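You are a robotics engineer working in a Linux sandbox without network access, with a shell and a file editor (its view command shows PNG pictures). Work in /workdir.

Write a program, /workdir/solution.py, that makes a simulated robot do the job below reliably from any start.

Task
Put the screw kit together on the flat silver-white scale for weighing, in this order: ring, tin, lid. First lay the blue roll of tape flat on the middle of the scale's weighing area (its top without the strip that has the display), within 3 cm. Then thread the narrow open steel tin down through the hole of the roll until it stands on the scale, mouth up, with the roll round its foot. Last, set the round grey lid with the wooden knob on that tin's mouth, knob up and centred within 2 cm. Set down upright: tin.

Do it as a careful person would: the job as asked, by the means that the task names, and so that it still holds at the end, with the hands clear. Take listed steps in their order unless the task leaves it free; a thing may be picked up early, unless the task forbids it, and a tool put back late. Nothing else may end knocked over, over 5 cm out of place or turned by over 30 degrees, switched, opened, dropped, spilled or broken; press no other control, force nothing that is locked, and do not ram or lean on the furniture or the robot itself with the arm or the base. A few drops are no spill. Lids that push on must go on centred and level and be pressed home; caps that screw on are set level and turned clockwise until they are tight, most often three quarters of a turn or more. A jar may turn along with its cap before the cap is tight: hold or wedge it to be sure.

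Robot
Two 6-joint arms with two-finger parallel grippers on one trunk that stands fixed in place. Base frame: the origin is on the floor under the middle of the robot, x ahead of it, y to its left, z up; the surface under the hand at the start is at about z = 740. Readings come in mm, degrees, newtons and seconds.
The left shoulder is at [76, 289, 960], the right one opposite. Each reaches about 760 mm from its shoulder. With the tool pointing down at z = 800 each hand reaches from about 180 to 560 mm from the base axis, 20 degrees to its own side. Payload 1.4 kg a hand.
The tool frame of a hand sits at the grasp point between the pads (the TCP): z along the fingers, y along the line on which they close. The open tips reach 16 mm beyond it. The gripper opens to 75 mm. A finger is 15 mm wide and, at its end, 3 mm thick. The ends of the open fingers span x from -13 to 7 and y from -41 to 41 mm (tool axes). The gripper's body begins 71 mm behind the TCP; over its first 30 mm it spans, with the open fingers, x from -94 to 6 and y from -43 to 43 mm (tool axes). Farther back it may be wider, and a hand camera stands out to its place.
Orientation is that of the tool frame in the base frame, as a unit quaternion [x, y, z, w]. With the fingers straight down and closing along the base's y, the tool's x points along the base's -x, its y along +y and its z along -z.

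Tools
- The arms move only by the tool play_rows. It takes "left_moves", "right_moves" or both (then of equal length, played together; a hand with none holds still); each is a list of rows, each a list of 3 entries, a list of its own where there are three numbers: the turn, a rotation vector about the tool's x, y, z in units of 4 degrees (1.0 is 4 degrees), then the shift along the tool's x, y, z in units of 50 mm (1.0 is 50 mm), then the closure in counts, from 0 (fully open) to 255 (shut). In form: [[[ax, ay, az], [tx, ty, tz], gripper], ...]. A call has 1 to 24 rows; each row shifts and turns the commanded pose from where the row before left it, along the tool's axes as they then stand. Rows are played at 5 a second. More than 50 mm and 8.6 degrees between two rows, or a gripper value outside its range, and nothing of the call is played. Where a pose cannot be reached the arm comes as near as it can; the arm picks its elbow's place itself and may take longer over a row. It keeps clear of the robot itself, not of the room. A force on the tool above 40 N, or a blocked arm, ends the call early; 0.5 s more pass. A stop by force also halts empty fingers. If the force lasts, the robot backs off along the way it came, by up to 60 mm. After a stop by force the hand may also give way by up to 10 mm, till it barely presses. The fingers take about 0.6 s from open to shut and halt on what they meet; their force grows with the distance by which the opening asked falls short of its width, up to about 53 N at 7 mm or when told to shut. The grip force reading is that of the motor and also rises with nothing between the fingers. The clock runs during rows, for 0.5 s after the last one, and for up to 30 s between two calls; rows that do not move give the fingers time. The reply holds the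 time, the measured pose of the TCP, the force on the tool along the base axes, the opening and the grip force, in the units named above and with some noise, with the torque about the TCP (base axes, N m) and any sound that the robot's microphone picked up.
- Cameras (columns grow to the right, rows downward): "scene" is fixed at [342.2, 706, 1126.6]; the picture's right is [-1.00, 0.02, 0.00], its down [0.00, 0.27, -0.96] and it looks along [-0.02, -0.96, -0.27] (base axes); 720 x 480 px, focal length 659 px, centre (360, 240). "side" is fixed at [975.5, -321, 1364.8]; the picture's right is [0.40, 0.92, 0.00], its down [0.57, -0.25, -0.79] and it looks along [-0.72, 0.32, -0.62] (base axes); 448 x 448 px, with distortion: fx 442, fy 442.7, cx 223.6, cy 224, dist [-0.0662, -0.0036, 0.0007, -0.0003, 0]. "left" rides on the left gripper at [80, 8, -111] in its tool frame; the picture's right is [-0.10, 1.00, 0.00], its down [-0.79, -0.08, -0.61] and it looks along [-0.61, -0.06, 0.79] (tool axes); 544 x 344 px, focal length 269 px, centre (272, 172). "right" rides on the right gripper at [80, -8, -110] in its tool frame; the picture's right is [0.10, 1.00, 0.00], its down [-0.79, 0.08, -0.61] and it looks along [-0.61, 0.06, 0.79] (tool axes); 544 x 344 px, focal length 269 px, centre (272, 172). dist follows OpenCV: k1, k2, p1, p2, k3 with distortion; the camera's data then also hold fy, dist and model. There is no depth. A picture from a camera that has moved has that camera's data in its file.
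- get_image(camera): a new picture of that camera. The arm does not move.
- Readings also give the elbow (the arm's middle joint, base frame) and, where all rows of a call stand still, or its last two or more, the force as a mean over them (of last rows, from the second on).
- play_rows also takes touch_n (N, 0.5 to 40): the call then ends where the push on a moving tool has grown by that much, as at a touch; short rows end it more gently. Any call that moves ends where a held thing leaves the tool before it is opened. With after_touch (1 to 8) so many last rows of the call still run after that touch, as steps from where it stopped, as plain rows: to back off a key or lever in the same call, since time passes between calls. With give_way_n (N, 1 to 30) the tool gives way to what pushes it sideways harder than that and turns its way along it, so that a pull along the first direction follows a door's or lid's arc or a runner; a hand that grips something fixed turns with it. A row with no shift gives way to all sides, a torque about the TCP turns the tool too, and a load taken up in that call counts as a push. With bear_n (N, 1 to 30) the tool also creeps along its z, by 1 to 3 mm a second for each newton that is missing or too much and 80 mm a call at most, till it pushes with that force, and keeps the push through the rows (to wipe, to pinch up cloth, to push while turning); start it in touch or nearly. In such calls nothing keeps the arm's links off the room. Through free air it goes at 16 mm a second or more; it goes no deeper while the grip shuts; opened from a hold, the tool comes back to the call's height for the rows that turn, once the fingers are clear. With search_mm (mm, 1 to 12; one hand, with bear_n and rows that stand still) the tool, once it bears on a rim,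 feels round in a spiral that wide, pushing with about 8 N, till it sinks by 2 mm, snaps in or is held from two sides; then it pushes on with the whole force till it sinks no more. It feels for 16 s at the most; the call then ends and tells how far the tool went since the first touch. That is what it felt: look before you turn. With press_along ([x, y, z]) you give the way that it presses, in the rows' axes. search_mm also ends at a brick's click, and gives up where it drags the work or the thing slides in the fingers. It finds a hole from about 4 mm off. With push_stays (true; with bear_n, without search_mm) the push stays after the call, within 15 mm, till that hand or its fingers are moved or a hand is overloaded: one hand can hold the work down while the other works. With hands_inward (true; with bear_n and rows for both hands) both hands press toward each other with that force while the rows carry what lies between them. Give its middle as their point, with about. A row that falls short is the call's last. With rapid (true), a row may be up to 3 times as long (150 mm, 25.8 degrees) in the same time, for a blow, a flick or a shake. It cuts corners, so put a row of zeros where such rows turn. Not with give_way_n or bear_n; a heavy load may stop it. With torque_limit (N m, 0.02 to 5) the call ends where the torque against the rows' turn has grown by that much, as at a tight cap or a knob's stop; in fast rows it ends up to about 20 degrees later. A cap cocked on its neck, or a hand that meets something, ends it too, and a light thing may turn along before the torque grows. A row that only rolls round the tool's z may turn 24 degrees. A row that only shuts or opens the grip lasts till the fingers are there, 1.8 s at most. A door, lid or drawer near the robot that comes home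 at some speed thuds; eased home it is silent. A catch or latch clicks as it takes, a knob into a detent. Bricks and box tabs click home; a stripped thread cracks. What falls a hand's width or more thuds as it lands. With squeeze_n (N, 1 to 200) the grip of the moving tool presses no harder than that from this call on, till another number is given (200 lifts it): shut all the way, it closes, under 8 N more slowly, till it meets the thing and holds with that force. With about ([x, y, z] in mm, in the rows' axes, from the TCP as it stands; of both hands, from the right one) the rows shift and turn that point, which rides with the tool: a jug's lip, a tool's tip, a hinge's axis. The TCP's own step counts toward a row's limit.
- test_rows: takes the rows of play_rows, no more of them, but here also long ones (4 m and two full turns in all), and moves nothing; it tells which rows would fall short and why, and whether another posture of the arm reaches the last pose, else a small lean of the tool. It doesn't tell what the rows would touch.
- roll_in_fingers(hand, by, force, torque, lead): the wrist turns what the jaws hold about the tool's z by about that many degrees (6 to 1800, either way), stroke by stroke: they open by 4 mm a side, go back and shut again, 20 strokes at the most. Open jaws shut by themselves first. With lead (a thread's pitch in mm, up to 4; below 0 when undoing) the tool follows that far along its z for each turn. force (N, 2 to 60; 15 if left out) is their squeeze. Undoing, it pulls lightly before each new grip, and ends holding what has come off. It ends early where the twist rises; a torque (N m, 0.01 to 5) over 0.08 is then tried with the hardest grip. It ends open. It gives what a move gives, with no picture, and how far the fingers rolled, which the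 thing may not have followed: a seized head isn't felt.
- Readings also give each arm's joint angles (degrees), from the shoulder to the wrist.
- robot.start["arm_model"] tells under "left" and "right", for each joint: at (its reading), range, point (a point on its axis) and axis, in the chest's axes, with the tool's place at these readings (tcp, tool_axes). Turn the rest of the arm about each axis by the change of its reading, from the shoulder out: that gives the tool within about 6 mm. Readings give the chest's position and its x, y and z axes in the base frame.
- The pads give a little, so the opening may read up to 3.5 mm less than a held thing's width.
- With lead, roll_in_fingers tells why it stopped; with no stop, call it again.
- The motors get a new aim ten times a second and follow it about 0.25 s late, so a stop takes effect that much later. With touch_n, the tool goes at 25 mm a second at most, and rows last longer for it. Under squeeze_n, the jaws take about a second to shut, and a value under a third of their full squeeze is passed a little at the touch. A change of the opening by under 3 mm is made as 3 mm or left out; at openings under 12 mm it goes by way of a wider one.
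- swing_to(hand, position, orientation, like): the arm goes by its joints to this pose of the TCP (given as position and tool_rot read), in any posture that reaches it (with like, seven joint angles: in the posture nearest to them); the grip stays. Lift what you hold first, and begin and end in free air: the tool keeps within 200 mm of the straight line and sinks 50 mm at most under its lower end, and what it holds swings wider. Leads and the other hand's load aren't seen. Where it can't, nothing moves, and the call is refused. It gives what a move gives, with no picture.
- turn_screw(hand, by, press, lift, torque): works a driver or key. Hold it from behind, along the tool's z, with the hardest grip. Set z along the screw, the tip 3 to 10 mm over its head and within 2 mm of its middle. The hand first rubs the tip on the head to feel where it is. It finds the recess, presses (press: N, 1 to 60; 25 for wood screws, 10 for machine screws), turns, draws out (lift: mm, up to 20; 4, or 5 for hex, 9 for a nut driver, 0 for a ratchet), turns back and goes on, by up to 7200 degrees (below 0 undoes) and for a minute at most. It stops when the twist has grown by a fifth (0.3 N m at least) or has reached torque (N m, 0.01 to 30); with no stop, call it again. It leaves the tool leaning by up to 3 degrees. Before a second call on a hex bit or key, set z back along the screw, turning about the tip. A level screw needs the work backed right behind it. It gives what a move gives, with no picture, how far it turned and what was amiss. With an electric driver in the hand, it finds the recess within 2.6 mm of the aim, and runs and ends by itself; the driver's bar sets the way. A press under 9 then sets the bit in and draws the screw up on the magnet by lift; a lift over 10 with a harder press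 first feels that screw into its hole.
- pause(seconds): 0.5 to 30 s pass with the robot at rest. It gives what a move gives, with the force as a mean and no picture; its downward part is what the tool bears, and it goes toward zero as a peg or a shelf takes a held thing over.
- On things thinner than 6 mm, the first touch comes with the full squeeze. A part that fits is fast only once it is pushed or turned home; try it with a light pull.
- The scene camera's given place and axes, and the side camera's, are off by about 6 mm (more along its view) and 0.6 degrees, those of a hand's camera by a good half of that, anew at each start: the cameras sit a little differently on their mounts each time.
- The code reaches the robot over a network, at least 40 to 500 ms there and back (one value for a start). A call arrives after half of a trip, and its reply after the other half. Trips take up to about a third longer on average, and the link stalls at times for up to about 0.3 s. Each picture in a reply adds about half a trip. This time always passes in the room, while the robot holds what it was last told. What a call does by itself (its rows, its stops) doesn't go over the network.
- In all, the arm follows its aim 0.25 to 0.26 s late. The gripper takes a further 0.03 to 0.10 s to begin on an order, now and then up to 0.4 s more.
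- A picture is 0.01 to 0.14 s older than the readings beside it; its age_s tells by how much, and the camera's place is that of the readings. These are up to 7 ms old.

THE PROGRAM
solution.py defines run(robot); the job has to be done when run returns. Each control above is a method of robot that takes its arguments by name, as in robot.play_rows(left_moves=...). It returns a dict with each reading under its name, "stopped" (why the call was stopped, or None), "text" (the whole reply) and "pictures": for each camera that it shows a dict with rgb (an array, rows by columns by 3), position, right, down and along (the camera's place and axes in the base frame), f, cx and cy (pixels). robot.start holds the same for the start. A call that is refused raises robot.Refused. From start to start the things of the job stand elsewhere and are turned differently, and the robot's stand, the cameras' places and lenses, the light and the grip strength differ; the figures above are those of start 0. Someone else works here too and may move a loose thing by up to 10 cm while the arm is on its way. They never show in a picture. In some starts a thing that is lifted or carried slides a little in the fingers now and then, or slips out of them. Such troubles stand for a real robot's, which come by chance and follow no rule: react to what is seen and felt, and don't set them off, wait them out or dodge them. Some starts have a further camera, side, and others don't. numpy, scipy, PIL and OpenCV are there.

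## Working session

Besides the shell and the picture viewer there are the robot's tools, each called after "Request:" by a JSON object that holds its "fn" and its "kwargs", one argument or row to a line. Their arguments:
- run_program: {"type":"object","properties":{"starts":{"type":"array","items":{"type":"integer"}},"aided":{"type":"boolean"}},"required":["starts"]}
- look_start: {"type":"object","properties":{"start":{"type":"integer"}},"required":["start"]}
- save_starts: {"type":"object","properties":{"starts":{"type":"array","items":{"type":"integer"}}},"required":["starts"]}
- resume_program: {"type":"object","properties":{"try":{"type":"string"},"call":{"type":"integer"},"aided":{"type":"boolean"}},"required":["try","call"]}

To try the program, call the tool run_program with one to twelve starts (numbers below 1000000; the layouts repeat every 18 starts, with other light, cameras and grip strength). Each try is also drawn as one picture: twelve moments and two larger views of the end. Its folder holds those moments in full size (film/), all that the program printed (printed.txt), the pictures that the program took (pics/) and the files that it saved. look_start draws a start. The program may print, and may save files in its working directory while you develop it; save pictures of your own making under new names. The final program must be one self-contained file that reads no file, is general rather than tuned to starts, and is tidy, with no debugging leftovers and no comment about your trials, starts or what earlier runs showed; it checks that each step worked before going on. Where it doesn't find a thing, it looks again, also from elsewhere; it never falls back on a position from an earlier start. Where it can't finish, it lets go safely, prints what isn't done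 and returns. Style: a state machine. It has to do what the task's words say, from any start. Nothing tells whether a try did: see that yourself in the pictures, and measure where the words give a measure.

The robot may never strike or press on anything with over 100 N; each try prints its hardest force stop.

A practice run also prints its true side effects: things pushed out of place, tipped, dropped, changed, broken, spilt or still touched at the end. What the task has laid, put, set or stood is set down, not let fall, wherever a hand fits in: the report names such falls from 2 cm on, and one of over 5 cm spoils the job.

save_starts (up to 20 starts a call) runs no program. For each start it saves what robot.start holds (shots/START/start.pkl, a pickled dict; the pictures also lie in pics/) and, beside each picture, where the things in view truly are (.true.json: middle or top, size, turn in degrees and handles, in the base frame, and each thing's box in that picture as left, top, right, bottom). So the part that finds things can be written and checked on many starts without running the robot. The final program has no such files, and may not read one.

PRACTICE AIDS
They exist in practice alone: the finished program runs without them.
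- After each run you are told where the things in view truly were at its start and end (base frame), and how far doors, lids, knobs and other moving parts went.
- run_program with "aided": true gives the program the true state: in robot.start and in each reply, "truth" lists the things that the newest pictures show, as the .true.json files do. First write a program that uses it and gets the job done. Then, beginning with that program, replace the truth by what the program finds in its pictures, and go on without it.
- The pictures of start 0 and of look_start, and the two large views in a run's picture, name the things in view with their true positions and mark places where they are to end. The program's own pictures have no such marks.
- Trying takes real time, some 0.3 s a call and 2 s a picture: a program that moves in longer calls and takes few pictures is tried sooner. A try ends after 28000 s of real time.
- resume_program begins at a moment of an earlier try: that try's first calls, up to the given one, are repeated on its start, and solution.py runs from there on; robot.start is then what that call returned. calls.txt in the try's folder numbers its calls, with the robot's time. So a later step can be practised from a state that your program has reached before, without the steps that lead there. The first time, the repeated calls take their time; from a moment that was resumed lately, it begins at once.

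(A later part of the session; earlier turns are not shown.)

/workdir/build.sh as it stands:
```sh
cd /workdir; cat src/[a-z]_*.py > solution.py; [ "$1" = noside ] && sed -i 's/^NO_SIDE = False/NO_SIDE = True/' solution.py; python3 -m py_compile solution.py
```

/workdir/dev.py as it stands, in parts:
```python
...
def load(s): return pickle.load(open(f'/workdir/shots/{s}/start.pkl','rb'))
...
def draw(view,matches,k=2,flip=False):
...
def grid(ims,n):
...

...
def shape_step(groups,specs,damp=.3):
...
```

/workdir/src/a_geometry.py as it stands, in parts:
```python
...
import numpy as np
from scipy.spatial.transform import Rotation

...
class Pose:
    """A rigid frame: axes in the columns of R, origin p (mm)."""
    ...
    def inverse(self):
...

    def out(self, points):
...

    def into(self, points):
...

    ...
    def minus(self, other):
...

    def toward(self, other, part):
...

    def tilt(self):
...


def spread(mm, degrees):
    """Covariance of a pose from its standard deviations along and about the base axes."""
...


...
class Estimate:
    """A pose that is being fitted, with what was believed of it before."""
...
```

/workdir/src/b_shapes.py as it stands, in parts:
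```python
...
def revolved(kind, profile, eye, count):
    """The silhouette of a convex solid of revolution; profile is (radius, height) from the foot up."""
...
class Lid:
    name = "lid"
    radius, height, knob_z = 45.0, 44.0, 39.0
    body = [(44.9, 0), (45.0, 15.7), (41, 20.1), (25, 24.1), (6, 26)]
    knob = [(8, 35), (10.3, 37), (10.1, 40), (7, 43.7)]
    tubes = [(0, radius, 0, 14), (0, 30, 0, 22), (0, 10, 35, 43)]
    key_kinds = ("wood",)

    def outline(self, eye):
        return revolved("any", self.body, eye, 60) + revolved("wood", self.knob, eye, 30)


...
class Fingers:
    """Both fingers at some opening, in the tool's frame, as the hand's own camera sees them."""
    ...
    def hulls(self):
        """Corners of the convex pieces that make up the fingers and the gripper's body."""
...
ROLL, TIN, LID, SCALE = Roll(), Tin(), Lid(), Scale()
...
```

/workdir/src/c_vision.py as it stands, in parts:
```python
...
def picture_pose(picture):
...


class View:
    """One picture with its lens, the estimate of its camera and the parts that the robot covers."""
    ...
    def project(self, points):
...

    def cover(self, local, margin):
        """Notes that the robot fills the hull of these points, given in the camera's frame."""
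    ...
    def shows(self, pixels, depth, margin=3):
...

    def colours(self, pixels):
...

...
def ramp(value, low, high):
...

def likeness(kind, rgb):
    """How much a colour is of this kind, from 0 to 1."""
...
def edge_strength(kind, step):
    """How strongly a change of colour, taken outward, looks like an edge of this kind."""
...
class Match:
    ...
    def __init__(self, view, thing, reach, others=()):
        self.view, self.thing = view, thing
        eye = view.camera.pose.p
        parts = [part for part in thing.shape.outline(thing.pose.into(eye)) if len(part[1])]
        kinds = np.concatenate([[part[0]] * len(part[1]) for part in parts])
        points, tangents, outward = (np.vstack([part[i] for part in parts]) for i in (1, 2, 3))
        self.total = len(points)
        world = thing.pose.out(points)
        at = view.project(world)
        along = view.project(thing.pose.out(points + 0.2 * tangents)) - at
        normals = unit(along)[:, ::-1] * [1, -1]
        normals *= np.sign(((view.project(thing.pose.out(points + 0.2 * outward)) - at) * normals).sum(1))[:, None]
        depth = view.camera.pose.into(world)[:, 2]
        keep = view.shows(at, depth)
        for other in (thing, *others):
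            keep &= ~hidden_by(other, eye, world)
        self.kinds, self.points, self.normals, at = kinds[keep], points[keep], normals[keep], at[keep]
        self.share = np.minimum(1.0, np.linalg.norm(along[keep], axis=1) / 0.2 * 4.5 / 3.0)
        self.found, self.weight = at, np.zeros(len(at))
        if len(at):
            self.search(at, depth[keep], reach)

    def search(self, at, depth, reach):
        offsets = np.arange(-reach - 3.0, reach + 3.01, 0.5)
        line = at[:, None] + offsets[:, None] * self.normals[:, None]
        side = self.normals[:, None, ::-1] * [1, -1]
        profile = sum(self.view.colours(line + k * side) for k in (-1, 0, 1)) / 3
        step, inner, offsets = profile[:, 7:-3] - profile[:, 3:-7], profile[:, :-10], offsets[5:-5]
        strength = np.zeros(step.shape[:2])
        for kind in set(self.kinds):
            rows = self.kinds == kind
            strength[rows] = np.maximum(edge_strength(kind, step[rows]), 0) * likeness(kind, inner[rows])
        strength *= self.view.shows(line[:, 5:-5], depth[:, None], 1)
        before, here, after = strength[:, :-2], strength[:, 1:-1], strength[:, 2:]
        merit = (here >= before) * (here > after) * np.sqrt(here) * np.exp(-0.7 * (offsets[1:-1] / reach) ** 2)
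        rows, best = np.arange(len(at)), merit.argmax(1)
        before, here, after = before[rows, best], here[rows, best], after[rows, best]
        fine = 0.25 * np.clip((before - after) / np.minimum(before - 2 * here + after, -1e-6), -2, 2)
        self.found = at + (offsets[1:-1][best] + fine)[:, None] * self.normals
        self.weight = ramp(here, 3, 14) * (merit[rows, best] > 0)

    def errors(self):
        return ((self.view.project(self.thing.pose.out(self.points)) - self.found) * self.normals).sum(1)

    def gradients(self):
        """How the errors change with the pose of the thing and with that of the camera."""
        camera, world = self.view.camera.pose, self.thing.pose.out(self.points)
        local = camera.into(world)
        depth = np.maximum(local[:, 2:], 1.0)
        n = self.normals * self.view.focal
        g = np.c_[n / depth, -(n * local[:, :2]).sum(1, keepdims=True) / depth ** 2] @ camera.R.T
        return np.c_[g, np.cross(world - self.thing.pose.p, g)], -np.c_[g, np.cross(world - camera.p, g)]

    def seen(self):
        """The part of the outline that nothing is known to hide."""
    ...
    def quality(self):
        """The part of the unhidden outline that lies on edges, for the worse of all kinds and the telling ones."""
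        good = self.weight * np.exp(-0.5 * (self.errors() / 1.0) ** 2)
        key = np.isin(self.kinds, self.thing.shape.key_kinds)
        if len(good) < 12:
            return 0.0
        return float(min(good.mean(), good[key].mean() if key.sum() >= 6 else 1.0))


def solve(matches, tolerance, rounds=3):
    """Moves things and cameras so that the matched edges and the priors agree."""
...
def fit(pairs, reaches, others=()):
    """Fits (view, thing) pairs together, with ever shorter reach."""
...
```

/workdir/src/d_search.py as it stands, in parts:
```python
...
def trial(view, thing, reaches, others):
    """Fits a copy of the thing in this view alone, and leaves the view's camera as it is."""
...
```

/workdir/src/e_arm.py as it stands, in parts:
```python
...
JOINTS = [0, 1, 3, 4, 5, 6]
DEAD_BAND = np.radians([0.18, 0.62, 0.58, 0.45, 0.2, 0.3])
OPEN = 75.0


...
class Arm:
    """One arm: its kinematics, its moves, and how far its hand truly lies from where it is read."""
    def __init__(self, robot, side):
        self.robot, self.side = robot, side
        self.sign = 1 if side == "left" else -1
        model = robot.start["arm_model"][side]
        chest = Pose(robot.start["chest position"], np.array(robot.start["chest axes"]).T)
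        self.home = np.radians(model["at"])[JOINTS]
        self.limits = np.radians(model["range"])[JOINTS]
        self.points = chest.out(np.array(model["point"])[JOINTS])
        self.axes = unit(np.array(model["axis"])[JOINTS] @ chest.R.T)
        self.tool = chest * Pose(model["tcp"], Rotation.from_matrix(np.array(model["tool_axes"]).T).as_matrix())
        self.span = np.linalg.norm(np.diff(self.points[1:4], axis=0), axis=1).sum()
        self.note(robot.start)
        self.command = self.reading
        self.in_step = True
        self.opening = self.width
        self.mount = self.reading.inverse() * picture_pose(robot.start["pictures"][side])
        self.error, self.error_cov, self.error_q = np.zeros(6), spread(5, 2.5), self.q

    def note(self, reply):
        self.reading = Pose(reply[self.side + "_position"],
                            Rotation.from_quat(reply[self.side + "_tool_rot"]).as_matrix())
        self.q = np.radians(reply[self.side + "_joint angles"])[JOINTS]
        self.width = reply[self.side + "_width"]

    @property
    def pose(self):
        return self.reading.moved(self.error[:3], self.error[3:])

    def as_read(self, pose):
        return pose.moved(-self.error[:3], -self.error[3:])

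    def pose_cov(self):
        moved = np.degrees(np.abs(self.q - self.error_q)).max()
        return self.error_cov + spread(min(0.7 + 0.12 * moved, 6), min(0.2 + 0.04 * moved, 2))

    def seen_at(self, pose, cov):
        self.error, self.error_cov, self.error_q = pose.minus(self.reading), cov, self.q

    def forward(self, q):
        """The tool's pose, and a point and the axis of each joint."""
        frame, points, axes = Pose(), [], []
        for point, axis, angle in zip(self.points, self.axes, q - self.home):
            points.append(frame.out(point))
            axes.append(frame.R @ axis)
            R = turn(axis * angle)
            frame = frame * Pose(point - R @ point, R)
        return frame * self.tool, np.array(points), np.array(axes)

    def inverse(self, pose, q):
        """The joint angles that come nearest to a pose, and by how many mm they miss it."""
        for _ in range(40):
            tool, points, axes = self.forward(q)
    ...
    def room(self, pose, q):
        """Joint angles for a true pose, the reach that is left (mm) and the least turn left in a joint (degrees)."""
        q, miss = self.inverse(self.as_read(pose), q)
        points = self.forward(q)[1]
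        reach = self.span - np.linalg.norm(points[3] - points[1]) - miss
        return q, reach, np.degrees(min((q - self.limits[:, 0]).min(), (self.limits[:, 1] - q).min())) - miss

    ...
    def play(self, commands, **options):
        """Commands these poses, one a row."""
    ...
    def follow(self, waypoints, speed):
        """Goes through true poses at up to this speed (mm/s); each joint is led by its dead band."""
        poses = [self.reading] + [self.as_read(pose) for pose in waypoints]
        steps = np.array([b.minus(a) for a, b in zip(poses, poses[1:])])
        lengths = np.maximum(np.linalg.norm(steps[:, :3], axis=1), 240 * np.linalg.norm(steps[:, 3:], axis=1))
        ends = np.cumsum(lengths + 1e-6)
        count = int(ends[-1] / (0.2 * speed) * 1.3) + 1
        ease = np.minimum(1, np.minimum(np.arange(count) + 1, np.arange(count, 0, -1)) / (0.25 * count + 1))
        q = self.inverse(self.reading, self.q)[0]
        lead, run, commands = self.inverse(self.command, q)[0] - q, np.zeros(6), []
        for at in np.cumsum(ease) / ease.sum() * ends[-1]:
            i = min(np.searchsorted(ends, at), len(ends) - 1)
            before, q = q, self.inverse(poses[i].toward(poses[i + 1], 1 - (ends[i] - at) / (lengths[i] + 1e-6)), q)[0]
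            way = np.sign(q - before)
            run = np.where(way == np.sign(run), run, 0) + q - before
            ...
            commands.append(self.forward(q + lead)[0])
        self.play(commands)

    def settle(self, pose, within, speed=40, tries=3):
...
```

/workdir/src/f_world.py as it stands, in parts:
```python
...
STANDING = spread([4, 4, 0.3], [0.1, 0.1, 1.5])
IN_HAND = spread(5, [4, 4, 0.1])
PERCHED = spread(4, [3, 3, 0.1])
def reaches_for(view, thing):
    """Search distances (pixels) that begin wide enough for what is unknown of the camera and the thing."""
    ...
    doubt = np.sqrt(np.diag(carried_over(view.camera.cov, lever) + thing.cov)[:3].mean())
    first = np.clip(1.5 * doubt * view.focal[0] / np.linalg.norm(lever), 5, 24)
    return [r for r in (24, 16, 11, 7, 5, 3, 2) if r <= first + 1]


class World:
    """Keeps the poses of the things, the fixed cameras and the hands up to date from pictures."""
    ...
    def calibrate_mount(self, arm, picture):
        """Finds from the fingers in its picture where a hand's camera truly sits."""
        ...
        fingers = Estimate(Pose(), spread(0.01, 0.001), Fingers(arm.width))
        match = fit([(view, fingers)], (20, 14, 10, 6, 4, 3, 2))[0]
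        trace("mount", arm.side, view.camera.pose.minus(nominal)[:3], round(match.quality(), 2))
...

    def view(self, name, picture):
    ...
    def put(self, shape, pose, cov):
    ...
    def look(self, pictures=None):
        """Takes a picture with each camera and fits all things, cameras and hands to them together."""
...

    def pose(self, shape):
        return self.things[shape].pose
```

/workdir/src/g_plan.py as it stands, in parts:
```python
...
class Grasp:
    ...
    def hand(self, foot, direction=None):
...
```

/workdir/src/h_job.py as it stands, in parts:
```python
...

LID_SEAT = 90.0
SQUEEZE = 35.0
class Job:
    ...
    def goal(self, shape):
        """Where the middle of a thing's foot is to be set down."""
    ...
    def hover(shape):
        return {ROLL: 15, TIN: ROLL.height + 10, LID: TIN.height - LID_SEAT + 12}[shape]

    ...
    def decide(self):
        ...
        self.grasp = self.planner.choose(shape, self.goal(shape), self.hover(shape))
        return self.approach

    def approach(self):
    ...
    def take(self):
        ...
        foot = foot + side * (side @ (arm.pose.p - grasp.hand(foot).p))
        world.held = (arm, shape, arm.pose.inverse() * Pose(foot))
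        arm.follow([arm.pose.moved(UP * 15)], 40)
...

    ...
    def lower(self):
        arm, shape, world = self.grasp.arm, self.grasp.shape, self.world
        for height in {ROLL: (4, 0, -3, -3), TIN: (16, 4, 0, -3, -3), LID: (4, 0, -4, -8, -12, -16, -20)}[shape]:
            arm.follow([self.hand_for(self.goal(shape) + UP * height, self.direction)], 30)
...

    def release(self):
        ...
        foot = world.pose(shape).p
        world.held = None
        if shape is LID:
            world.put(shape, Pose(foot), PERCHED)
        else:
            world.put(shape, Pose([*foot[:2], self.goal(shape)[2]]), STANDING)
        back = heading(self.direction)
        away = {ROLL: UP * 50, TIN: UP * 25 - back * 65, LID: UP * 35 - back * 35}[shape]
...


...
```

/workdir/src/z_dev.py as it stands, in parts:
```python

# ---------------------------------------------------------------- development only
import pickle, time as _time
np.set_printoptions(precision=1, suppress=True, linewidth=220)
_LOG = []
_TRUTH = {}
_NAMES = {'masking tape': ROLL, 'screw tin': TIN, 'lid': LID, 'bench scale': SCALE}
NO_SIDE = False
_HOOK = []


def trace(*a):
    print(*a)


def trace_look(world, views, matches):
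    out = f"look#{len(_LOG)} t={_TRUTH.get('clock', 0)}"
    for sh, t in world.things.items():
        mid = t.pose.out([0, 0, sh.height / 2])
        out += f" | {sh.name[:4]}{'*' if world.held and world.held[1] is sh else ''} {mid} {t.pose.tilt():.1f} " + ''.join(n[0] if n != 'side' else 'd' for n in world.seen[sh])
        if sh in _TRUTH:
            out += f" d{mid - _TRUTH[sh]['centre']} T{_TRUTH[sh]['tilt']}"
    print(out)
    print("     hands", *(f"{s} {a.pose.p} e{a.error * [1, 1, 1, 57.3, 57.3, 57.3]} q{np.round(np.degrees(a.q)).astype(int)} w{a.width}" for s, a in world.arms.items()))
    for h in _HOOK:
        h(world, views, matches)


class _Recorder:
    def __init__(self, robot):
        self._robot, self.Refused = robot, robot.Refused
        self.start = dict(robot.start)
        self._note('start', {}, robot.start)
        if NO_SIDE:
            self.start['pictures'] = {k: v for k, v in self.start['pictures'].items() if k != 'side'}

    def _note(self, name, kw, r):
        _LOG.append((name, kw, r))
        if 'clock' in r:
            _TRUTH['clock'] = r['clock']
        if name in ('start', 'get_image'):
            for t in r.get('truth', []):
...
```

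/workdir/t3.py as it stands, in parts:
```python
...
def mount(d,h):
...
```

View /workdir/v/r.png

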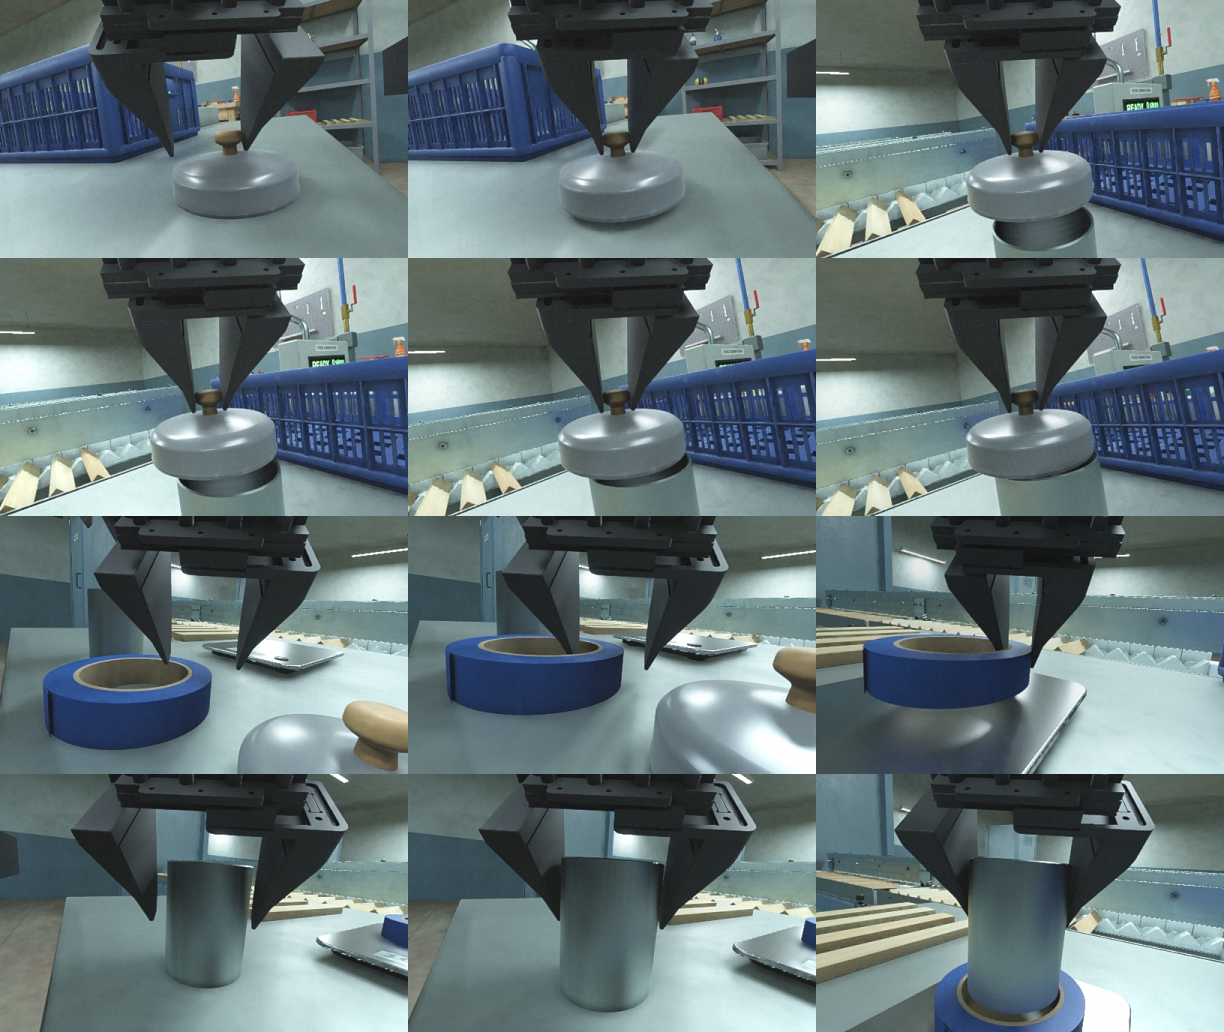

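```bash
cd /workdir && python3 - <<'EOF'
import re
p='src/c_vision.py';s=open(p).read()
s=s.replace('''        if len(at):
            self.search(at, depth[keep], reach)

    def search(self, at, depth, reach):
''','''        if len(at):
            (self.search_whole if reach > 8 else self.search_each)(at, depth[keep], reach)

    def strength(self, inner, outer):
        strength = np.zeros(inner.shape[:2])
        for kind in set(self.kinds):
            rows = self.kinds == kind
            strength[rows] = np.maximum(edge_strength(kind, outer[rows] - inner[rows]), 0) * likeness(kind, inner[rows])
        return strength

    def search_whole(self, at, depth, reach):
        """Shifts and scales the outline as a whole to where most of it lies on edges."""
        steps = np.linspace(-reach, reach, int(reach) + 1)
        shifts = np.stack(np.meshgrid(steps, steps), -1).reshape(-1, 2)
        key = np.isin(self.kinds, self.thing.shape.key_kinds)
        weights = 1 / len(at) + key / max(key.sum(), 6)
        across, best = 2 * self.normals[:, None], 0.0
        stretch = min(0.1, 0.6 * reach / self.view.focal[0])
        for scale in (1 - stretch, 1, 1 + stretch) if stretch * np.ptp(at) > 4 else (1,):
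            moved = (at.mean(0) + scale * (at - at.mean(0)))[:, None] + shifts
            found = ramp(self.strength(self.view.colours(moved - across), self.view.colours(moved + across)), 2, 25)
            found = np.sqrt(found) * self.view.shows(moved, depth[:, None], 1)
            score = weights @ found * np.exp(-0.15 * (shifts ** 2).sum(1) / reach ** 2)
            if score.max() > best:
                best, self.found, self.weight = score.max(), moved[:, score.argmax()], np.ones(len(at))

    def search_each(self, at, depth, reach):
        """Finds for each point of the outline the best edge across it."""
''')
s=s.replace('''        step, inner, offsets = profile[:, 7:-3] - profile[:, 3:-7], profile[:, :-10], offsets[5:-5]
        strength = np.zeros(step.shape[:2])
        for kind in set(self.kinds):
            rows = self.kinds == kind
            strength[rows] = np.maximum(edge_strength(kind, step[rows]), 0) * likeness(kind, inner[rows])
        strength *= self.view.shows(line[:, 5:-5], depth[:, None], 1)
''','''        offsets = offsets[5:-5]
        strength = self.strength(profile[:, 7:-3] - profile[:, 3:-7], profile[:, :-10])
        strength *= self.view.shows(line[:, 5:-5], depth[:, None], 1)
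''')
s=s.replace('''    def strength(self, inner, outer):
        strength = np.zeros(inner.shape[:2])
        for kind in set(self.kinds):
            rows = self.kinds == kind
            strength[rows] = np.maximum(edge_strength(kind, outer[rows] - inner[rows]), 0) * likeness(kind, inner[rows])
        return strength
''','''    def strength(self, step, inner):
        strength = np.zeros(step.shape[:2])
        for kind in set(self.kinds):
            rows = self.kinds == kind
            strength[rows] = np.maximum(edge_strength(kind, step[rows]), 0) * likeness(kind, inner[rows])
        return strength
''')
s=s.replace('''            found = ramp(self.strength(self.view.colours(moved - across), self.view.colours(moved + across)), 2, 25)
            found = np.sqrt(found) * self.view.shows(moved, depth[:, None], 1)
''','''            inner, outer = self.view.colours(moved - across), self.view.colours(moved + across)
            found = np.sqrt(ramp(self.strength(outer - inner, inner), 2, 25)) * self.view.shows(moved, depth[:, None], 1)
''')
s=s.replace("np.ptp(at) > 4","np.ptp(at, axis=0).max() > 4")
open(p,'w').write(s)

p='src/f_world.py';s=open(p).read()
s=s.replace('''    first = np.clip(1.5 * doubt * view.focal[0] / np.linalg.norm(lever), 5, 24)
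    return [r for r in (24, 16, 11, 7, 5, 3, 2) if r <= first + 1]
''','''    return np.clip(3 * doubt * view.focal[0] / np.linalg.norm(lever), 10, 50), 6, 4, 3, 2
''')
s=s.replace("(20, 14, 10, 6, 4, 3, 2))[0]","(24, 8, 6, 4, 3, 2))[0]")
open(p,'w').write(s)
EOF
cat > t10.py <<'EOF'
exec(open('/workdir/dev.py').read())
import time
R0=load(0)
class R: start=R0
arms={s:Arm(R,s) for s in('left','right')}
w=World(R,arms)
nom={s:a.mount for s,a in arms.items()}
for s,a in arms.items(): w.calibrate_mount(a,R0['pictures'][s])
def pic(n):
    d=json.load(open(f'runs/003_start0/pics/{n}.json'));d['rgb']=cv2.imread(f'runs/003_start0/pics/{n}.png')[:,:,::-1];return d
ims=[];groups=[]
def mk(n,width,foot,cov):
    d=pic(n);s=n.split('_')[1];a=arms[s]
    cam=picture_pose(d)*nom[s].inverse()*a.mount
    v=View(s,d,Estimate(cam,spread(8,2.5)))
    for h in Fingers(width).hulls(): v.cover(a.mount.into(h),.7)
    return v,Estimate(Pose(foot),cov,LID)
cases=[('206_left',52,[330,-200,740],STANDING),('211_left',52,[330,-200,740],STANDING),('216_left',52,[330,-200,740],STANDING),('222_left',52,[330,-200,740],STANDING),('229_left',20,[340,-190,745],IN_HAND),('234_left',20,[612,-30,866],IN_HAND),('241_left',20,[615,-31,858],IN_HAND),('201_left',75,[330,-200,740],STANDING),('202_right',75,[330,-200,740],STANDING)]
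if __name__=='__main__':
  for c in cases:
    v,t=mk(*c);t0=time.time()
    m=trial(v,t,reaches_for(v,t),[]);print(c[0],reaches_for(v,t)[0],round(m.quality(),2),round(m.seen(),2),m.view.camera.pose.minus(v.camera.pose)*[1,1,1,57,57,57],round(time.time()-t0,2))
    im=draw(m.view,[m],3,False);c0=(m.view.project(m.thing.pose.out([0,0,20]))*3).astype(int)
    im=cv2.copyMakeBorder(im,300,300,300,300,0)[c0[1]+300-200:c0[1]+300+200,c0[0]+300-290:c0[0]+300+290][::-1,::-1];ims.append(im)
  cv2.imwrite('v/r.png',grid(ims[:6],2))
EOF
python3 t10.py
```

```text
mount left [ 0.6  4.1 -3.5] 0.95
mount right [ 5.3 -1.  -8.4] 0.82
206_left 43.564236827353895 0.71 0.82 [ 2.4  7.5 -5.4  3.2  1.5  1.7] 0.05
211_left 44.66881513589693 0.67 0.82 [ 2.   7.  -3.3  3.6  2.1  1.5] 0.06
216_left 49.923863253210314 0.62 0.86 [ 2.9  8.3 -3.8  3.8  1.8  1.5] 0.05
222_left 50.0 0.64 0.8 [ 3.2  9.8 -5.5  2.6  3.   1.6] 0.07
229_left 50.0 0.32 0.71 [ 2.3  8.6 -6.8  2.6  0.8  1.5] 0.06
234_left 50.0 0.13 0.71 [-0.8  4.5 -4.8  1.8  2.4  0.8] 0.08
241_left 50.0 0.22 0.71 [-1.6  4.5 -4.7  2.   2.6  0.7] 0.07
201_left 30.548453416241014 0.77 0.82 [-0.5 -1.3  0.4 -1.   1.4 -0.5] 0.03
202_right 33.684672865449386 0.71 0.66 [-1.3 -1.9 -3.5 -1.2  0.9  0.6] 0.04
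```

View /workdir/v/r.png

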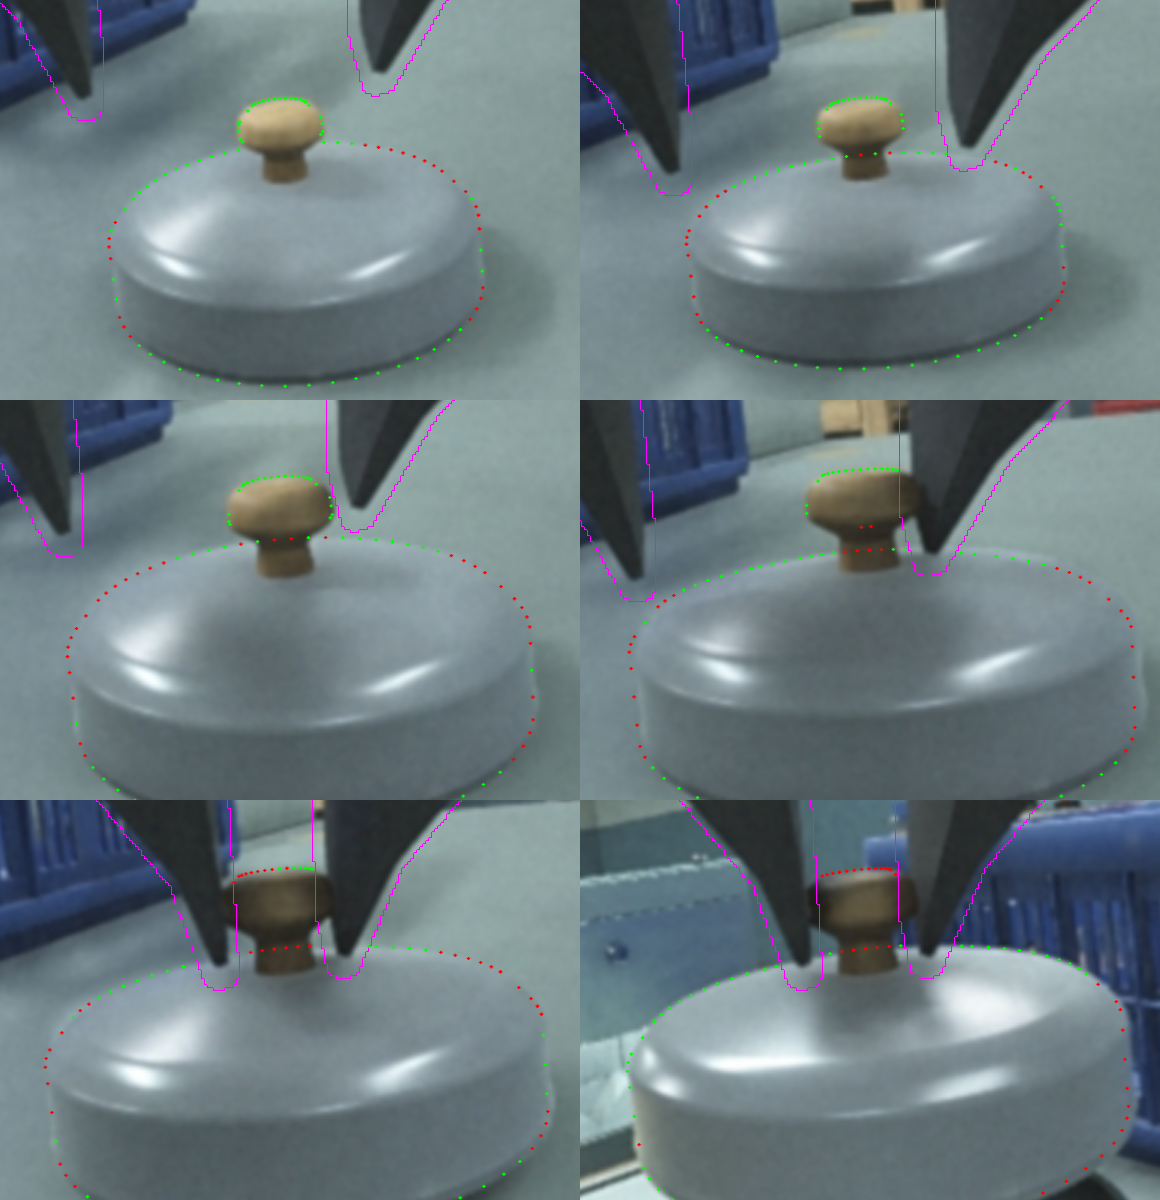

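```bash
cd /workdir && python3 - <<'EOF'
p='src/c_vision.py';s=open(p).read()
s=s.replace('''        self.found, self.weight = at, np.zeros(len(at))
''','''        self.found, self.weight = at, np.zeros(len(at))
        self.grain = float(np.clip(0.75 * view.focal[0] / np.linalg.norm(thing.pose.p - eye), 1, 1.8))
''')
s=s.replace("across, best = 2 * self.normals[:, None], 0.0","across, best = 2 * self.grain * self.normals[:, None], 0.0")
old=s[s.index("        offsets = np.arange(-reach - 3.0"):s.index("    def errors(self):")]
new='''        offsets = np.arange(-reach - 3.0, reach + 3.01, 0.5)
        normals = self.grain * self.normals
        line = at[:, None] + offsets[:, None] * normals[:, None]
        side = normals[:, None, ::-1] * [1, -1]
        profile = sum(self.view.colours(line + k * side) for k in (-2, -1, 0, 1, 2)) / 5
        offsets = offsets[5:-5]
        strength = self.strength(profile[:, 7:-3] - profile[:, 3:-7], profile[:, :-10])
        strength *= self.view.shows(line[:, 5:-5], depth[:, None], 1)
        before, here, after = strength[:, :-2], strength[:, 1:-1], strength[:, 2:]
        merit = (here >= before) * (here > after) * np.sqrt(here) * np.exp(-0.7 * (offsets[1:-1] / reach) ** 2)
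        rows, best = np.arange(len(at)), merit.argmax(1)
        before, here, after = before[rows, best], here[rows, best], after[rows, best]
        fine = 0.25 * np.clip((before - after) / np.minimum(before - 2 * here + after, -1e-6), -2, 2)
        self.found = at + (offsets[1:-1][best] + fine)[:, None] * normals
        self.weight = ramp(here * self.grain, 3, 13) * (merit[rows, best] > 0)

'''
s=s.replace(old,new)
s=s.replace('''        return ((self.view.project(self.thing.pose.out(self.points)) - self.found) * self.normals).sum(1)''',
'''        gaps = self.view.project(self.thing.pose.out(self.points)) - self.found
        return (gaps * self.normals).sum(1) / self.grain''')
s=s.replace("        n = self.normals * self.view.focal\n","        n = self.normals * self.view.focal / self.grain\n")
s=s.replace("np.exp(-0.5 * (self.errors() / 1.0) ** 2)","np.exp(-0.5 * self.errors() ** 2)")
open(p,'w').write(s)
p='src/b_shapes.py';s=open(p).read()
s=s.replace('''    knob = [(8, 35), (10.3, 37), (10.1, 40), (7, 43.7)]
    tubes = [(0, radius, 0, 14), (0, 30, 0, 22), (0, 10, 35, 43)]
''','''    neck = [(5.8, 26.0), (5.0, 31.5)]
    knob = [(5.2, 32.0), (9.3, 35.3), (10.4, 38), (10.0, 41), (7, 43.5)]
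    tubes = [(0, radius, 0, 14), (0, 30, 0, 22), (0, 5.2, 26, 35), (0, 9.5, 35.5, 42)]
''')
s=s.replace('''        return revolved("any", self.body, eye, 60) + revolved("wood", self.knob, eye, 30)
''','''        stem = revolved("wood", self.neck, eye, 20)
        return revolved("any", self.body, eye, 60) + stem[:1] + stem[2:] + revolved("wood", self.knob, eye, 36)[1:]
''')
open(p,'w').write(s)
EOF
cat > t11.py <<'EOF'
exec(open('/workdir/t10.py').read().split("if __name__")[0])
groups=[]
for c in cases:
    v,t=mk(*c);m=trial(v,t,reaches_for(v,t),[]);groups.append([(m.view,m.thing)])
import contextlib,io
for s in (0,3,5,9,12):
    class RR: start=load(s)
    ar={k:Arm(RR,k) for k in('left','right')};ww=World(RR,ar);keep=[]
    _HOOK[:]=[lambda w_,vs,ms:keep.extend(ms)]
    with contextlib.redirect_stdout(io.StringIO()):
        for k,a in ar.items(): ww.calibrate_mount(a,RR.start['pictures'][k])
        ww.look(RR.start['pictures'])
    groups.append([(m.view,m.thing) for m in keep])
specs=[(Lid,'body',i) for i in [(0,0),(1,1),(2,0),(2,1),(3,1),(4,1)]]+[(Lid,'neck',i) for i in [(0,0),(0,1),(1,0)]]+[(Lid,'knob',i) for i in [(0,1),(1,0),(1,1),(2,0),(3,0),(3,1),(4,1)]]
for it in range(6):
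    ms=[fit(g,(3,2),[t for _,t in g]) for g in groups]
    shape_step(ms,specs,damp=3)
    print([round(m[0].quality(),2) for m in ms[:9]])
print(Lid.body.tolist(),Lid.neck.tolist(),Lid.knob.tolist())
ims=[]
for (m,) in ms[:7]:
    im=draw(m.view,[m],3,False);c0=(m.view.project(m.thing.pose.out([0,0,20]))*3).astype(int)
    im=cv2.copyMakeBorder(im,300,300,300,300,0)[c0[1]+300-230:c0[1]+300+170,c0[0]+300-290:c0[0]+300+290][::-1,::-1];ims.append(im)
cv2.imwrite('v/r.png',grid([ims[i] for i in (0,3,4,6)],2))
EOF
python3 t11.py
```

```text
mount left [ 0.6  3.9 -3.4] 0.95
mount right [ 5.3 -1.  -8.3] 0.86
[0.77, 0.73, 0.75, 0.76, 0.63, 0.46, 0.45, 0.69, 0.76]
[0.78, 0.79, 0.79, 0.77, 0.72, 0.62, 0.61, 0.69, 0.76]
[0.79, 0.8, 0.8, 0.77, 0.73, 0.68, 0.67, 0.69, 0.77]
[0.78, 0.8, 0.8, 0.77, 0.73, 0.7, 0.71, 0.7, 0.77]
[0.79, 0.8, 0.8, 0.77, 0.74, 0.71, 0.71, 0.7, 0.77]
[0.78, 0.8, 0.8, 0.76, 0.74, 0.71, 0.72, 0.71, 0.77]
[[45.46186722024821, 0.0], [45.0, 15.811133897013363], [40.49267775179598, 20.64623873615293], [25.0, 24.177025990873396], [6.0, 26.0]] [[5.1329294490644894, 26.044200395366214], [5.1799084079409505, 31.5]] [[5.2, 32.971833381359254], [9.866597466322128, 35.75871650576937], [10.413632748664163, 38.0], [9.541849133253372, 41.56924703812135], [7.0, 43.10111501038998]]
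```

View /workdir/v/r.png

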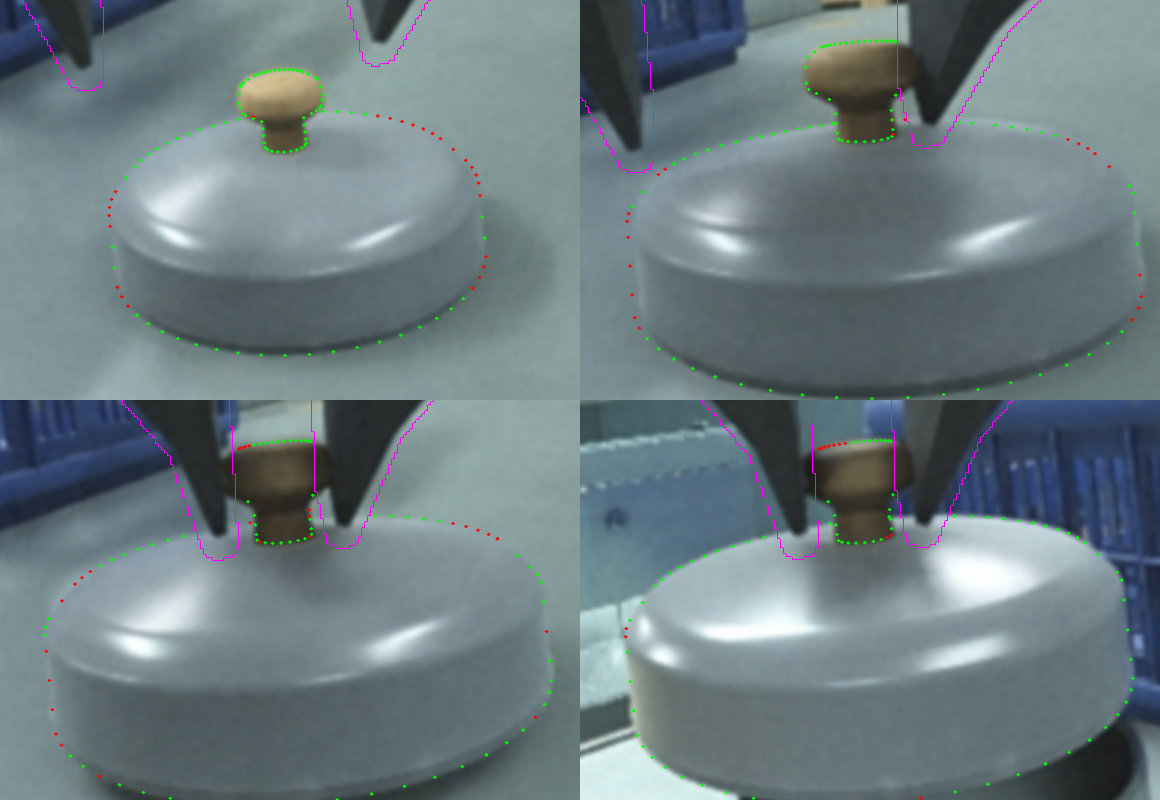

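```bash
cd /workdir && python3 - <<'EOF'
p='src/b_shapes.py';s=open(p).read()
a=s.index("    body = [(44.9");b=s.index("    tubes = [(0, radius, 0, 14)")
s=s[:a]+'''    body = [(45.2, 0), (45.0, 15.8), (40.5, 20.6), (25, 24.2), (6, 26)]
    neck = [(5.2, 26.0), (5.2, 31.5)]
    knob = [(5.2, 33.0), (9.9, 35.8), (10.4, 38), (9.5, 41.6), (7, 43.1)]
'''+s[b:]
open(p,'w').write(s)

p='src/e_arm.py';s=open(p).read()
a=s.index("        self.note(robot.start)\n");b=s.index("    def forward(self, q):")
s=s[:a]+'''        self.note(robot.start)
        self.command = self.reading
        self.in_step = True
        self.opening = self.width
        self.mount = self.reading.inverse() * picture_pose(robot.start["pictures"][side])
        self.bias, self.bias_q = np.r_[SAG, np.zeros(6)], self.q
        self.bias_cov = block_diag(np.diag(OFFSETS ** 2), spread(1.5, 0.3))

    def note(self, reply):
        self.reading = Pose(reply[self.side + "_position"],
                            Rotation.from_quat(reply[self.side + "_tool_rot"]).as_matrix())
        self.q = self.inverse(self.reading, np.radians(reply[self.side + "_joint angles"])[JOINTS])[0]
        self.width = reply[self.side + "_width"]

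    @property
    def pose(self):
        """Where the hand truly is; the bias holds six joint offsets and a small rest at the hand."""
        return self.forward(self.q + self.bias[:6])[0].moved(self.bias[6:9], self.bias[9:])

    def angles_for(self, pose, q):
        """The readings of the joints with which the hand truly has this pose, and the miss in mm."""
        q, miss = self.inverse(pose.moved(-self.bias[6:9], -self.bias[9:]), q + self.bias[:6])
        return q - self.bias[:6], miss

    def doubt(self):
        """The covariance of the bias by now, and how the bias moves the hand."""
        moved = np.degrees(np.abs(self.q - self.bias_q))
        joints = np.minimum(0.02 + 0.3 * moved, PLAY) + min(0.012 * moved.max(), 0.6) + 0.05 * min(moved.max(), 2)
        rest = spread(min(0.05 + 0.1 * moved.max(), 1.5), min(0.01 + 0.02 * moved.max(), 0.3))
        tool, points, axes = self.forward(self.q + self.bias[:6])
        effect = np.hstack([np.hstack([np.cross(axes, tool.p - points), axes]).T, np.eye(6)])
        return self.bias_cov + block_diag(np.diag(np.radians(joints) ** 2), rest), effect

    def pose_cov(self):
        cov, effect = self.doubt()
        return effect @ cov @ effect.T

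    def seen_at(self, pose, pose_cov):
        cov, effect = self.doubt()
        before = effect @ cov @ effect.T
        gain = np.linalg.solve(before, effect @ cov).T
        for _ in range(2):
            self.bias = self.bias + gain @ pose.minus(self.pose)
        self.bias_cov, self.bias_q = cov - gain @ (before - pose_cov) @ gain.T, self.q

'''+s[b:]
s=s.replace("q, miss = self.inverse(self.as_read(pose), q)","q, miss = self.angles_for(pose, q)")
s=s.replace("poses = [self.reading] + [self.as_read(pose) for pose in waypoints]","poses = [self.pose, *waypoints]")
s=s.replace('''        q = self.inverse(self.reading, self.q)[0]
''','''        q = self.q
''')
s=s.replace("before, q = q, self.inverse(poses[i].toward(poses[i + 1], 1 - (ends[i] - at) / (lengths[i] + 1e-6)), q)[0]",
"pose = poses[i].toward(poses[i + 1], 1 - (ends[i] - at) / (lengths[i] + 1e-6))\n            before, q = q, self.angles_for(pose, q)[0]")
s=s.replace('''        self.play(commands)
''','''        start = self.q
        self.play(commands)
        event("follow", self.side, start, q, lead, self.q)
''')
s=s.replace('''OPEN = 75.0
''','''SAG = np.radians([0, 1.2, -1.2, 1.2, 0, 0])
OFFSETS = np.radians([0.9, 1.0, 1.2, 1.8, 2.0, 2.8])
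PLAY = np.array([0.45, 0.15, 0.2, 0.3, 0.45, 0.45])
OPEN = 75.0
''')
open(p,'w').write(s)
p='src/a_geometry.py';s=open(p).read()
s=s.replace("from scipy.spatial","from scipy.linalg import block_diag\nfrom scipy.spatial")
open(p,'w').write(s)

p='src/f_world.py';s=open(p).read()
s=s.replace('''    def pose(self, shape):
''','''    def pick(self, arm, shape, pose):
        event("pick", arm.side, shape.name, arm.pose.inverse() * pose)
        self.held = (arm, shape, arm.pose.inverse() * pose)

    def drop(self, pose, cov):
        event("drop", pose, cov is PERCHED)
        self.put(self.held[1], pose, cov)
        self.held = None

    def pose(self, shape):
''')
open(p,'w').write(s)

p='src/h_job.py';s=open(p).read()
s=s.replace("LID_SEAT = 90.0","LID_SEAT = 82.0")
s=s.replace("world.held = (arm, shape, arm.pose.inverse() * Pose(foot))","world.pick(arm, shape, Pose(foot))")
s=s.replace('''        world.held = None
        if shape is LID:
            world.put(shape, Pose(foot), PERCHED)
        else:
            world.put(shape, Pose([*foot[:2], self.goal(shape)[2]]), STANDING)
''','''        world.drop(Pose([*foot[:2], self.goal(shape)[2]]), PERCHED if shape is LID else STANDING)
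''')
s=s.replace("{ROLL: (4, 0, -3, -3), TIN: (16, 4, 0, -3, -3), LID: (4, 0, -4, -8, -12, -16, -20)}","{ROLL: (5, -2), TIN: (16, 5, -2), LID: (10, 3, -2)}")
s=s.replace("LID: TIN.height - LID_SEAT + 12","LID: TIN.height - LID_SEAT + 10")
s=s.replace("        return self.approach\n","        return self.approach if self.grasp else None\n")
open(p,'w').write(s)

open('src/z_dev.py','w').write('''

# ---------------------------------------------------------------- development only
import pickle, time as _time
np.set_printoptions(precision=1, suppress=True, linewidth=220)
_LOG = []
_TRUTH = {}
_NAMES = {'masking tape': ROLL, 'screw tin': TIN, 'lid': LID, 'bench scale': SCALE}
NO_SIDE = False
_HOOK = []
_COUNT = [0]


def trace(*a):
    print(*a)


def event(*a):
    _LOG.append(tuple(('Pose', x.p, x.R) if isinstance(x, Pose) else x for x in a))


def trace_look(world, views, matches):
    _COUNT[0] += 1
    event('look', _COUNT[0], [v.name for v in views], {s: (a.q, a.bias, a.bias_cov) for s, a in world.arms.items()})
    out = f"look#{_COUNT[0]} t={_TRUTH.get('clock', 0):.0f}"
    for sh, t in world.things.items():
        mid = t.pose.out([0, 0, sh.height / 2])
        out += f" | {sh.name[:4]}{'*' if world.held and world.held[1] is sh else ''} {mid} {t.pose.tilt():.0f} " + ''.join(n[0] if n != 'side' else 'd' for n in world.seen.get(sh, ''))
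        if sh in _TRUTH:
            out += f" d{np.round(mid - _TRUTH[sh]['centre']).astype(int)} T{_TRUTH[sh]['tilt']}"
    print(out)
    print("     hands", *(f"{s} {a.pose.p} b{np.degrees(a.bias[:6])} {a.bias[6:9]} q{np.round(np.degrees(a.q)).astype(int)} w{a.width}" for s, a in world.arms.items()))
    for h in _HOOK:
        h(world, views, matches)


class _Recorder:
    def __init__(self, robot):
        self._robot, self.Refused = robot, robot.Refused
        self.start = dict(robot.start)
        self._note('start', {}, robot.start)
        if NO_SIDE:
            self.start['pictures'] = {k: v for k, v in self.start['pictures'].items() if k != 'side'}

    def _note(self, name, kw, r):
        slim = dict(r)
        slim['pictures'] = {c: {k: v for k, v in p.items() if k != 'rgb'} for c, p in r.get('pictures', {}).items()}
        _LOG.append(('call', name, kw, slim))
        if 'clock' in r:
            _TRUTH['clock'] = r['clock']
        if name in ('start', 'get_image'):
            for t in r.get('truth', []):
                if t['name'] in _NAMES:
                    _TRUTH[_NAMES[t['name']]] = t
        if r.get('stopped'):
            print('STOPPED', r['stopped'])
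        if name != 'start' and 'text' in r:
            extra = [l for l in r['text'].split('\\n') if not l.startswith(('clock', 'left_', 'right_', 'chest', 'taken', 'left joints allow', 'right joints allow', 'truth'))]
            if extra:
                print('TEXT', extra)

    def __getattr__(self, name):
        def call(**kw):
            r = getattr(self._robot, name)(**kw)
            self._note(name, kw, r)
            return r
        return call


_run = run


def run(robot):
    try:
        _run(_Recorder(robot))
    finally:
        if not getattr(robot, 'replay', False):
            pickle.dump(_LOG, open('log.pkl', 'wb'))
''')
EOF
sed -n 1,40p t6.py; bash build.sh; python3 t6.py scene,left,right,side 0 1 2 3 4 5 6 7 8 9 2>&1 | cut -c1-220 | tail -30
```

```text
from dev import *
from t5 import hand_view
import time
def survey(d,cams):
    views=[hand_view(c,d,cam) if cam in('left','right') else View(cam,c,Estimate(picture_pose(c),spread(6,.6))) for cam,c in d['pictures'].items() if cam in cams]
    things={};allm=[];info=''
    for sh in (ROLL,TIN,LID,SCALE):
        found=[search(v,sh,TABLE_Z,list(things.values())) for v in views]
        ms=best_agreeing(found)
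        info+=f' | {sh.name[:4]} '+' '.join(m.view.name[:2]+f'{merit(m)*100:.0f}' for m in ms)+' x:'+' '.join(m.view.name[:2]+f'{merit(m)*100:.0f}' for f in found for m in f if m not in ms)
        if not ms: continue
        b=min(ms,key=lambda m:np.trace(m.thing.cov[:3,:3]))
        things[sh]=Estimate(b.thing.pose,b.thing.prior_cov,sh)
        things[sh].prior=b.thing.prior
        allm+=adopt(ms,views,things[sh])
        solve(allm,100);solve(allm,2)
    fit([(m.view,m.thing) for m in allm],(3,2),list(things.values()))
    return things,info
if __name__=='__main__':
  for s in map(int,sys.argv[2:]):
    d=load(s);T=start_truth(s);t0=time.time()
    things,info=survey(d,sys.argv[1].split(','))
    print(s,f'{time.time()-t0:.1f}s',*[things[sh].pose.minus(T[sh])[[0,1,5] if sh is SCALE else [0,1]]*([1,1,57.3] if sh is SCALE else 1) if sh in things else 'NONE' for sh in (ROLL,TIN,LID,SCALE)],info)
0 5.9s [ 2.2 -0.8] [ 2.8 -1.2] [ 1.5 -0.8] [ 1.7 -1.6 -0.2]  | roll sc8 ri48 le48 si48 x: | tin sc41 ri31 le28 si40 x: | lid sc34 ri39 le36 si38 x: | scal sc22 ri31 si44 x:sc3 le27
1 5.8s [-0.1 -1.3] [ 0.3 -1.2] [-0.4 -1.7] [-0.4 -1.5 -0.1]  | roll sc48 ri48 le48 si49 x: | tin sc46 ri32 le42 si32 x: | lid sc37 ri38 le20 si24 x: | scal sc27 le38 si10 x:
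2 5.8s [ 2.5 -1.4] [ 2.7 -1.8] [ 2.2 -1.3] [ 2.6 -1.1  0.1]  | roll sc41 ri48 le48 si49 x: | tin sc43 ri30 le39 si43 x: | lid sc34 ri33 si38 x: | scal sc24 ri32 le35 si27 x:ri24
3 5.9s [-1.8  4.4] [-2.   3.8] [-1.7  4.5] [-1.9  5.   0.1]  | roll sc28 ri49 le49 si50 x: | tin sc41 ri37 le39 si42 x: | lid sc37 ri40 le17 si12 x: | scal sc36 si41 x:
4 6.2s [1.8 7.8] [1.9 8. ] [1.7 7.5] [ 1.7  6.2 -0.2]  | roll sc49 ri49 le49 si49 x: | tin sc44 ri38 le33 si43 x: | lid sc36 ri41 le21 si39 x: | scal sc29 le22 si20 x:le23 le21 le15
5 5.9s [1.7 0.9] [1.5 1.1] [1.8 0.3] [1.9 1.4 0.1]  | roll sc22 ri48 le48 si49 x: | tin sc41 ri30 le27 si43 x: | lid sc28 ri32 si42 x: | scal sc29 ri24 le37 si37 x:ri18
6 5.7s [-2.1  2.2] [-0.7  2. ] [-2.3  1.9] [-2.1  2.  -0.2]  | roll sc48 ri49 le44 si50 x: | tin sc42 le37 si42 x: | lid sc27 ri38 si26 x: | scal sc36 le27 si33 x:sc0 le15
7 5.7s [ 3.4 -4.3] [ 2.8 -4.6] [ 3.2 -3.9] [ 3.2 -4.3 -0.2]  | roll sc46 ri49 le48 si49 x: | tin sc39 ri34 le41 si41 x: | lid sc28 ri39 le28 si42 x: | scal sc19 si40 x:sc12 si3
8 5.6s [ 4.8 -3. ] [ 5.2 -3.3] [ 3.9 -3.1] [ 4.1 -4.1 -0.3]  | roll sc47 ri49 le49 si49 x: | tin sc43 ri28 le34 si24 x: | lid sc38 ri42 si23 x: | scal sc16 si36 x:ri12 le24
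9 5.9s [ 0.6 -2.3] [ 0.1 -2.4] [ 1.1 -2.6] [ 0.3 -0.7  0.2]  | roll sc23 ri49 le49 si49 x:sc23 | tin sc39 ri24 le40 si46 x: | lid sc27 ri37 le24 si38 x: | scal sc32 si44 x:le2 si3
```

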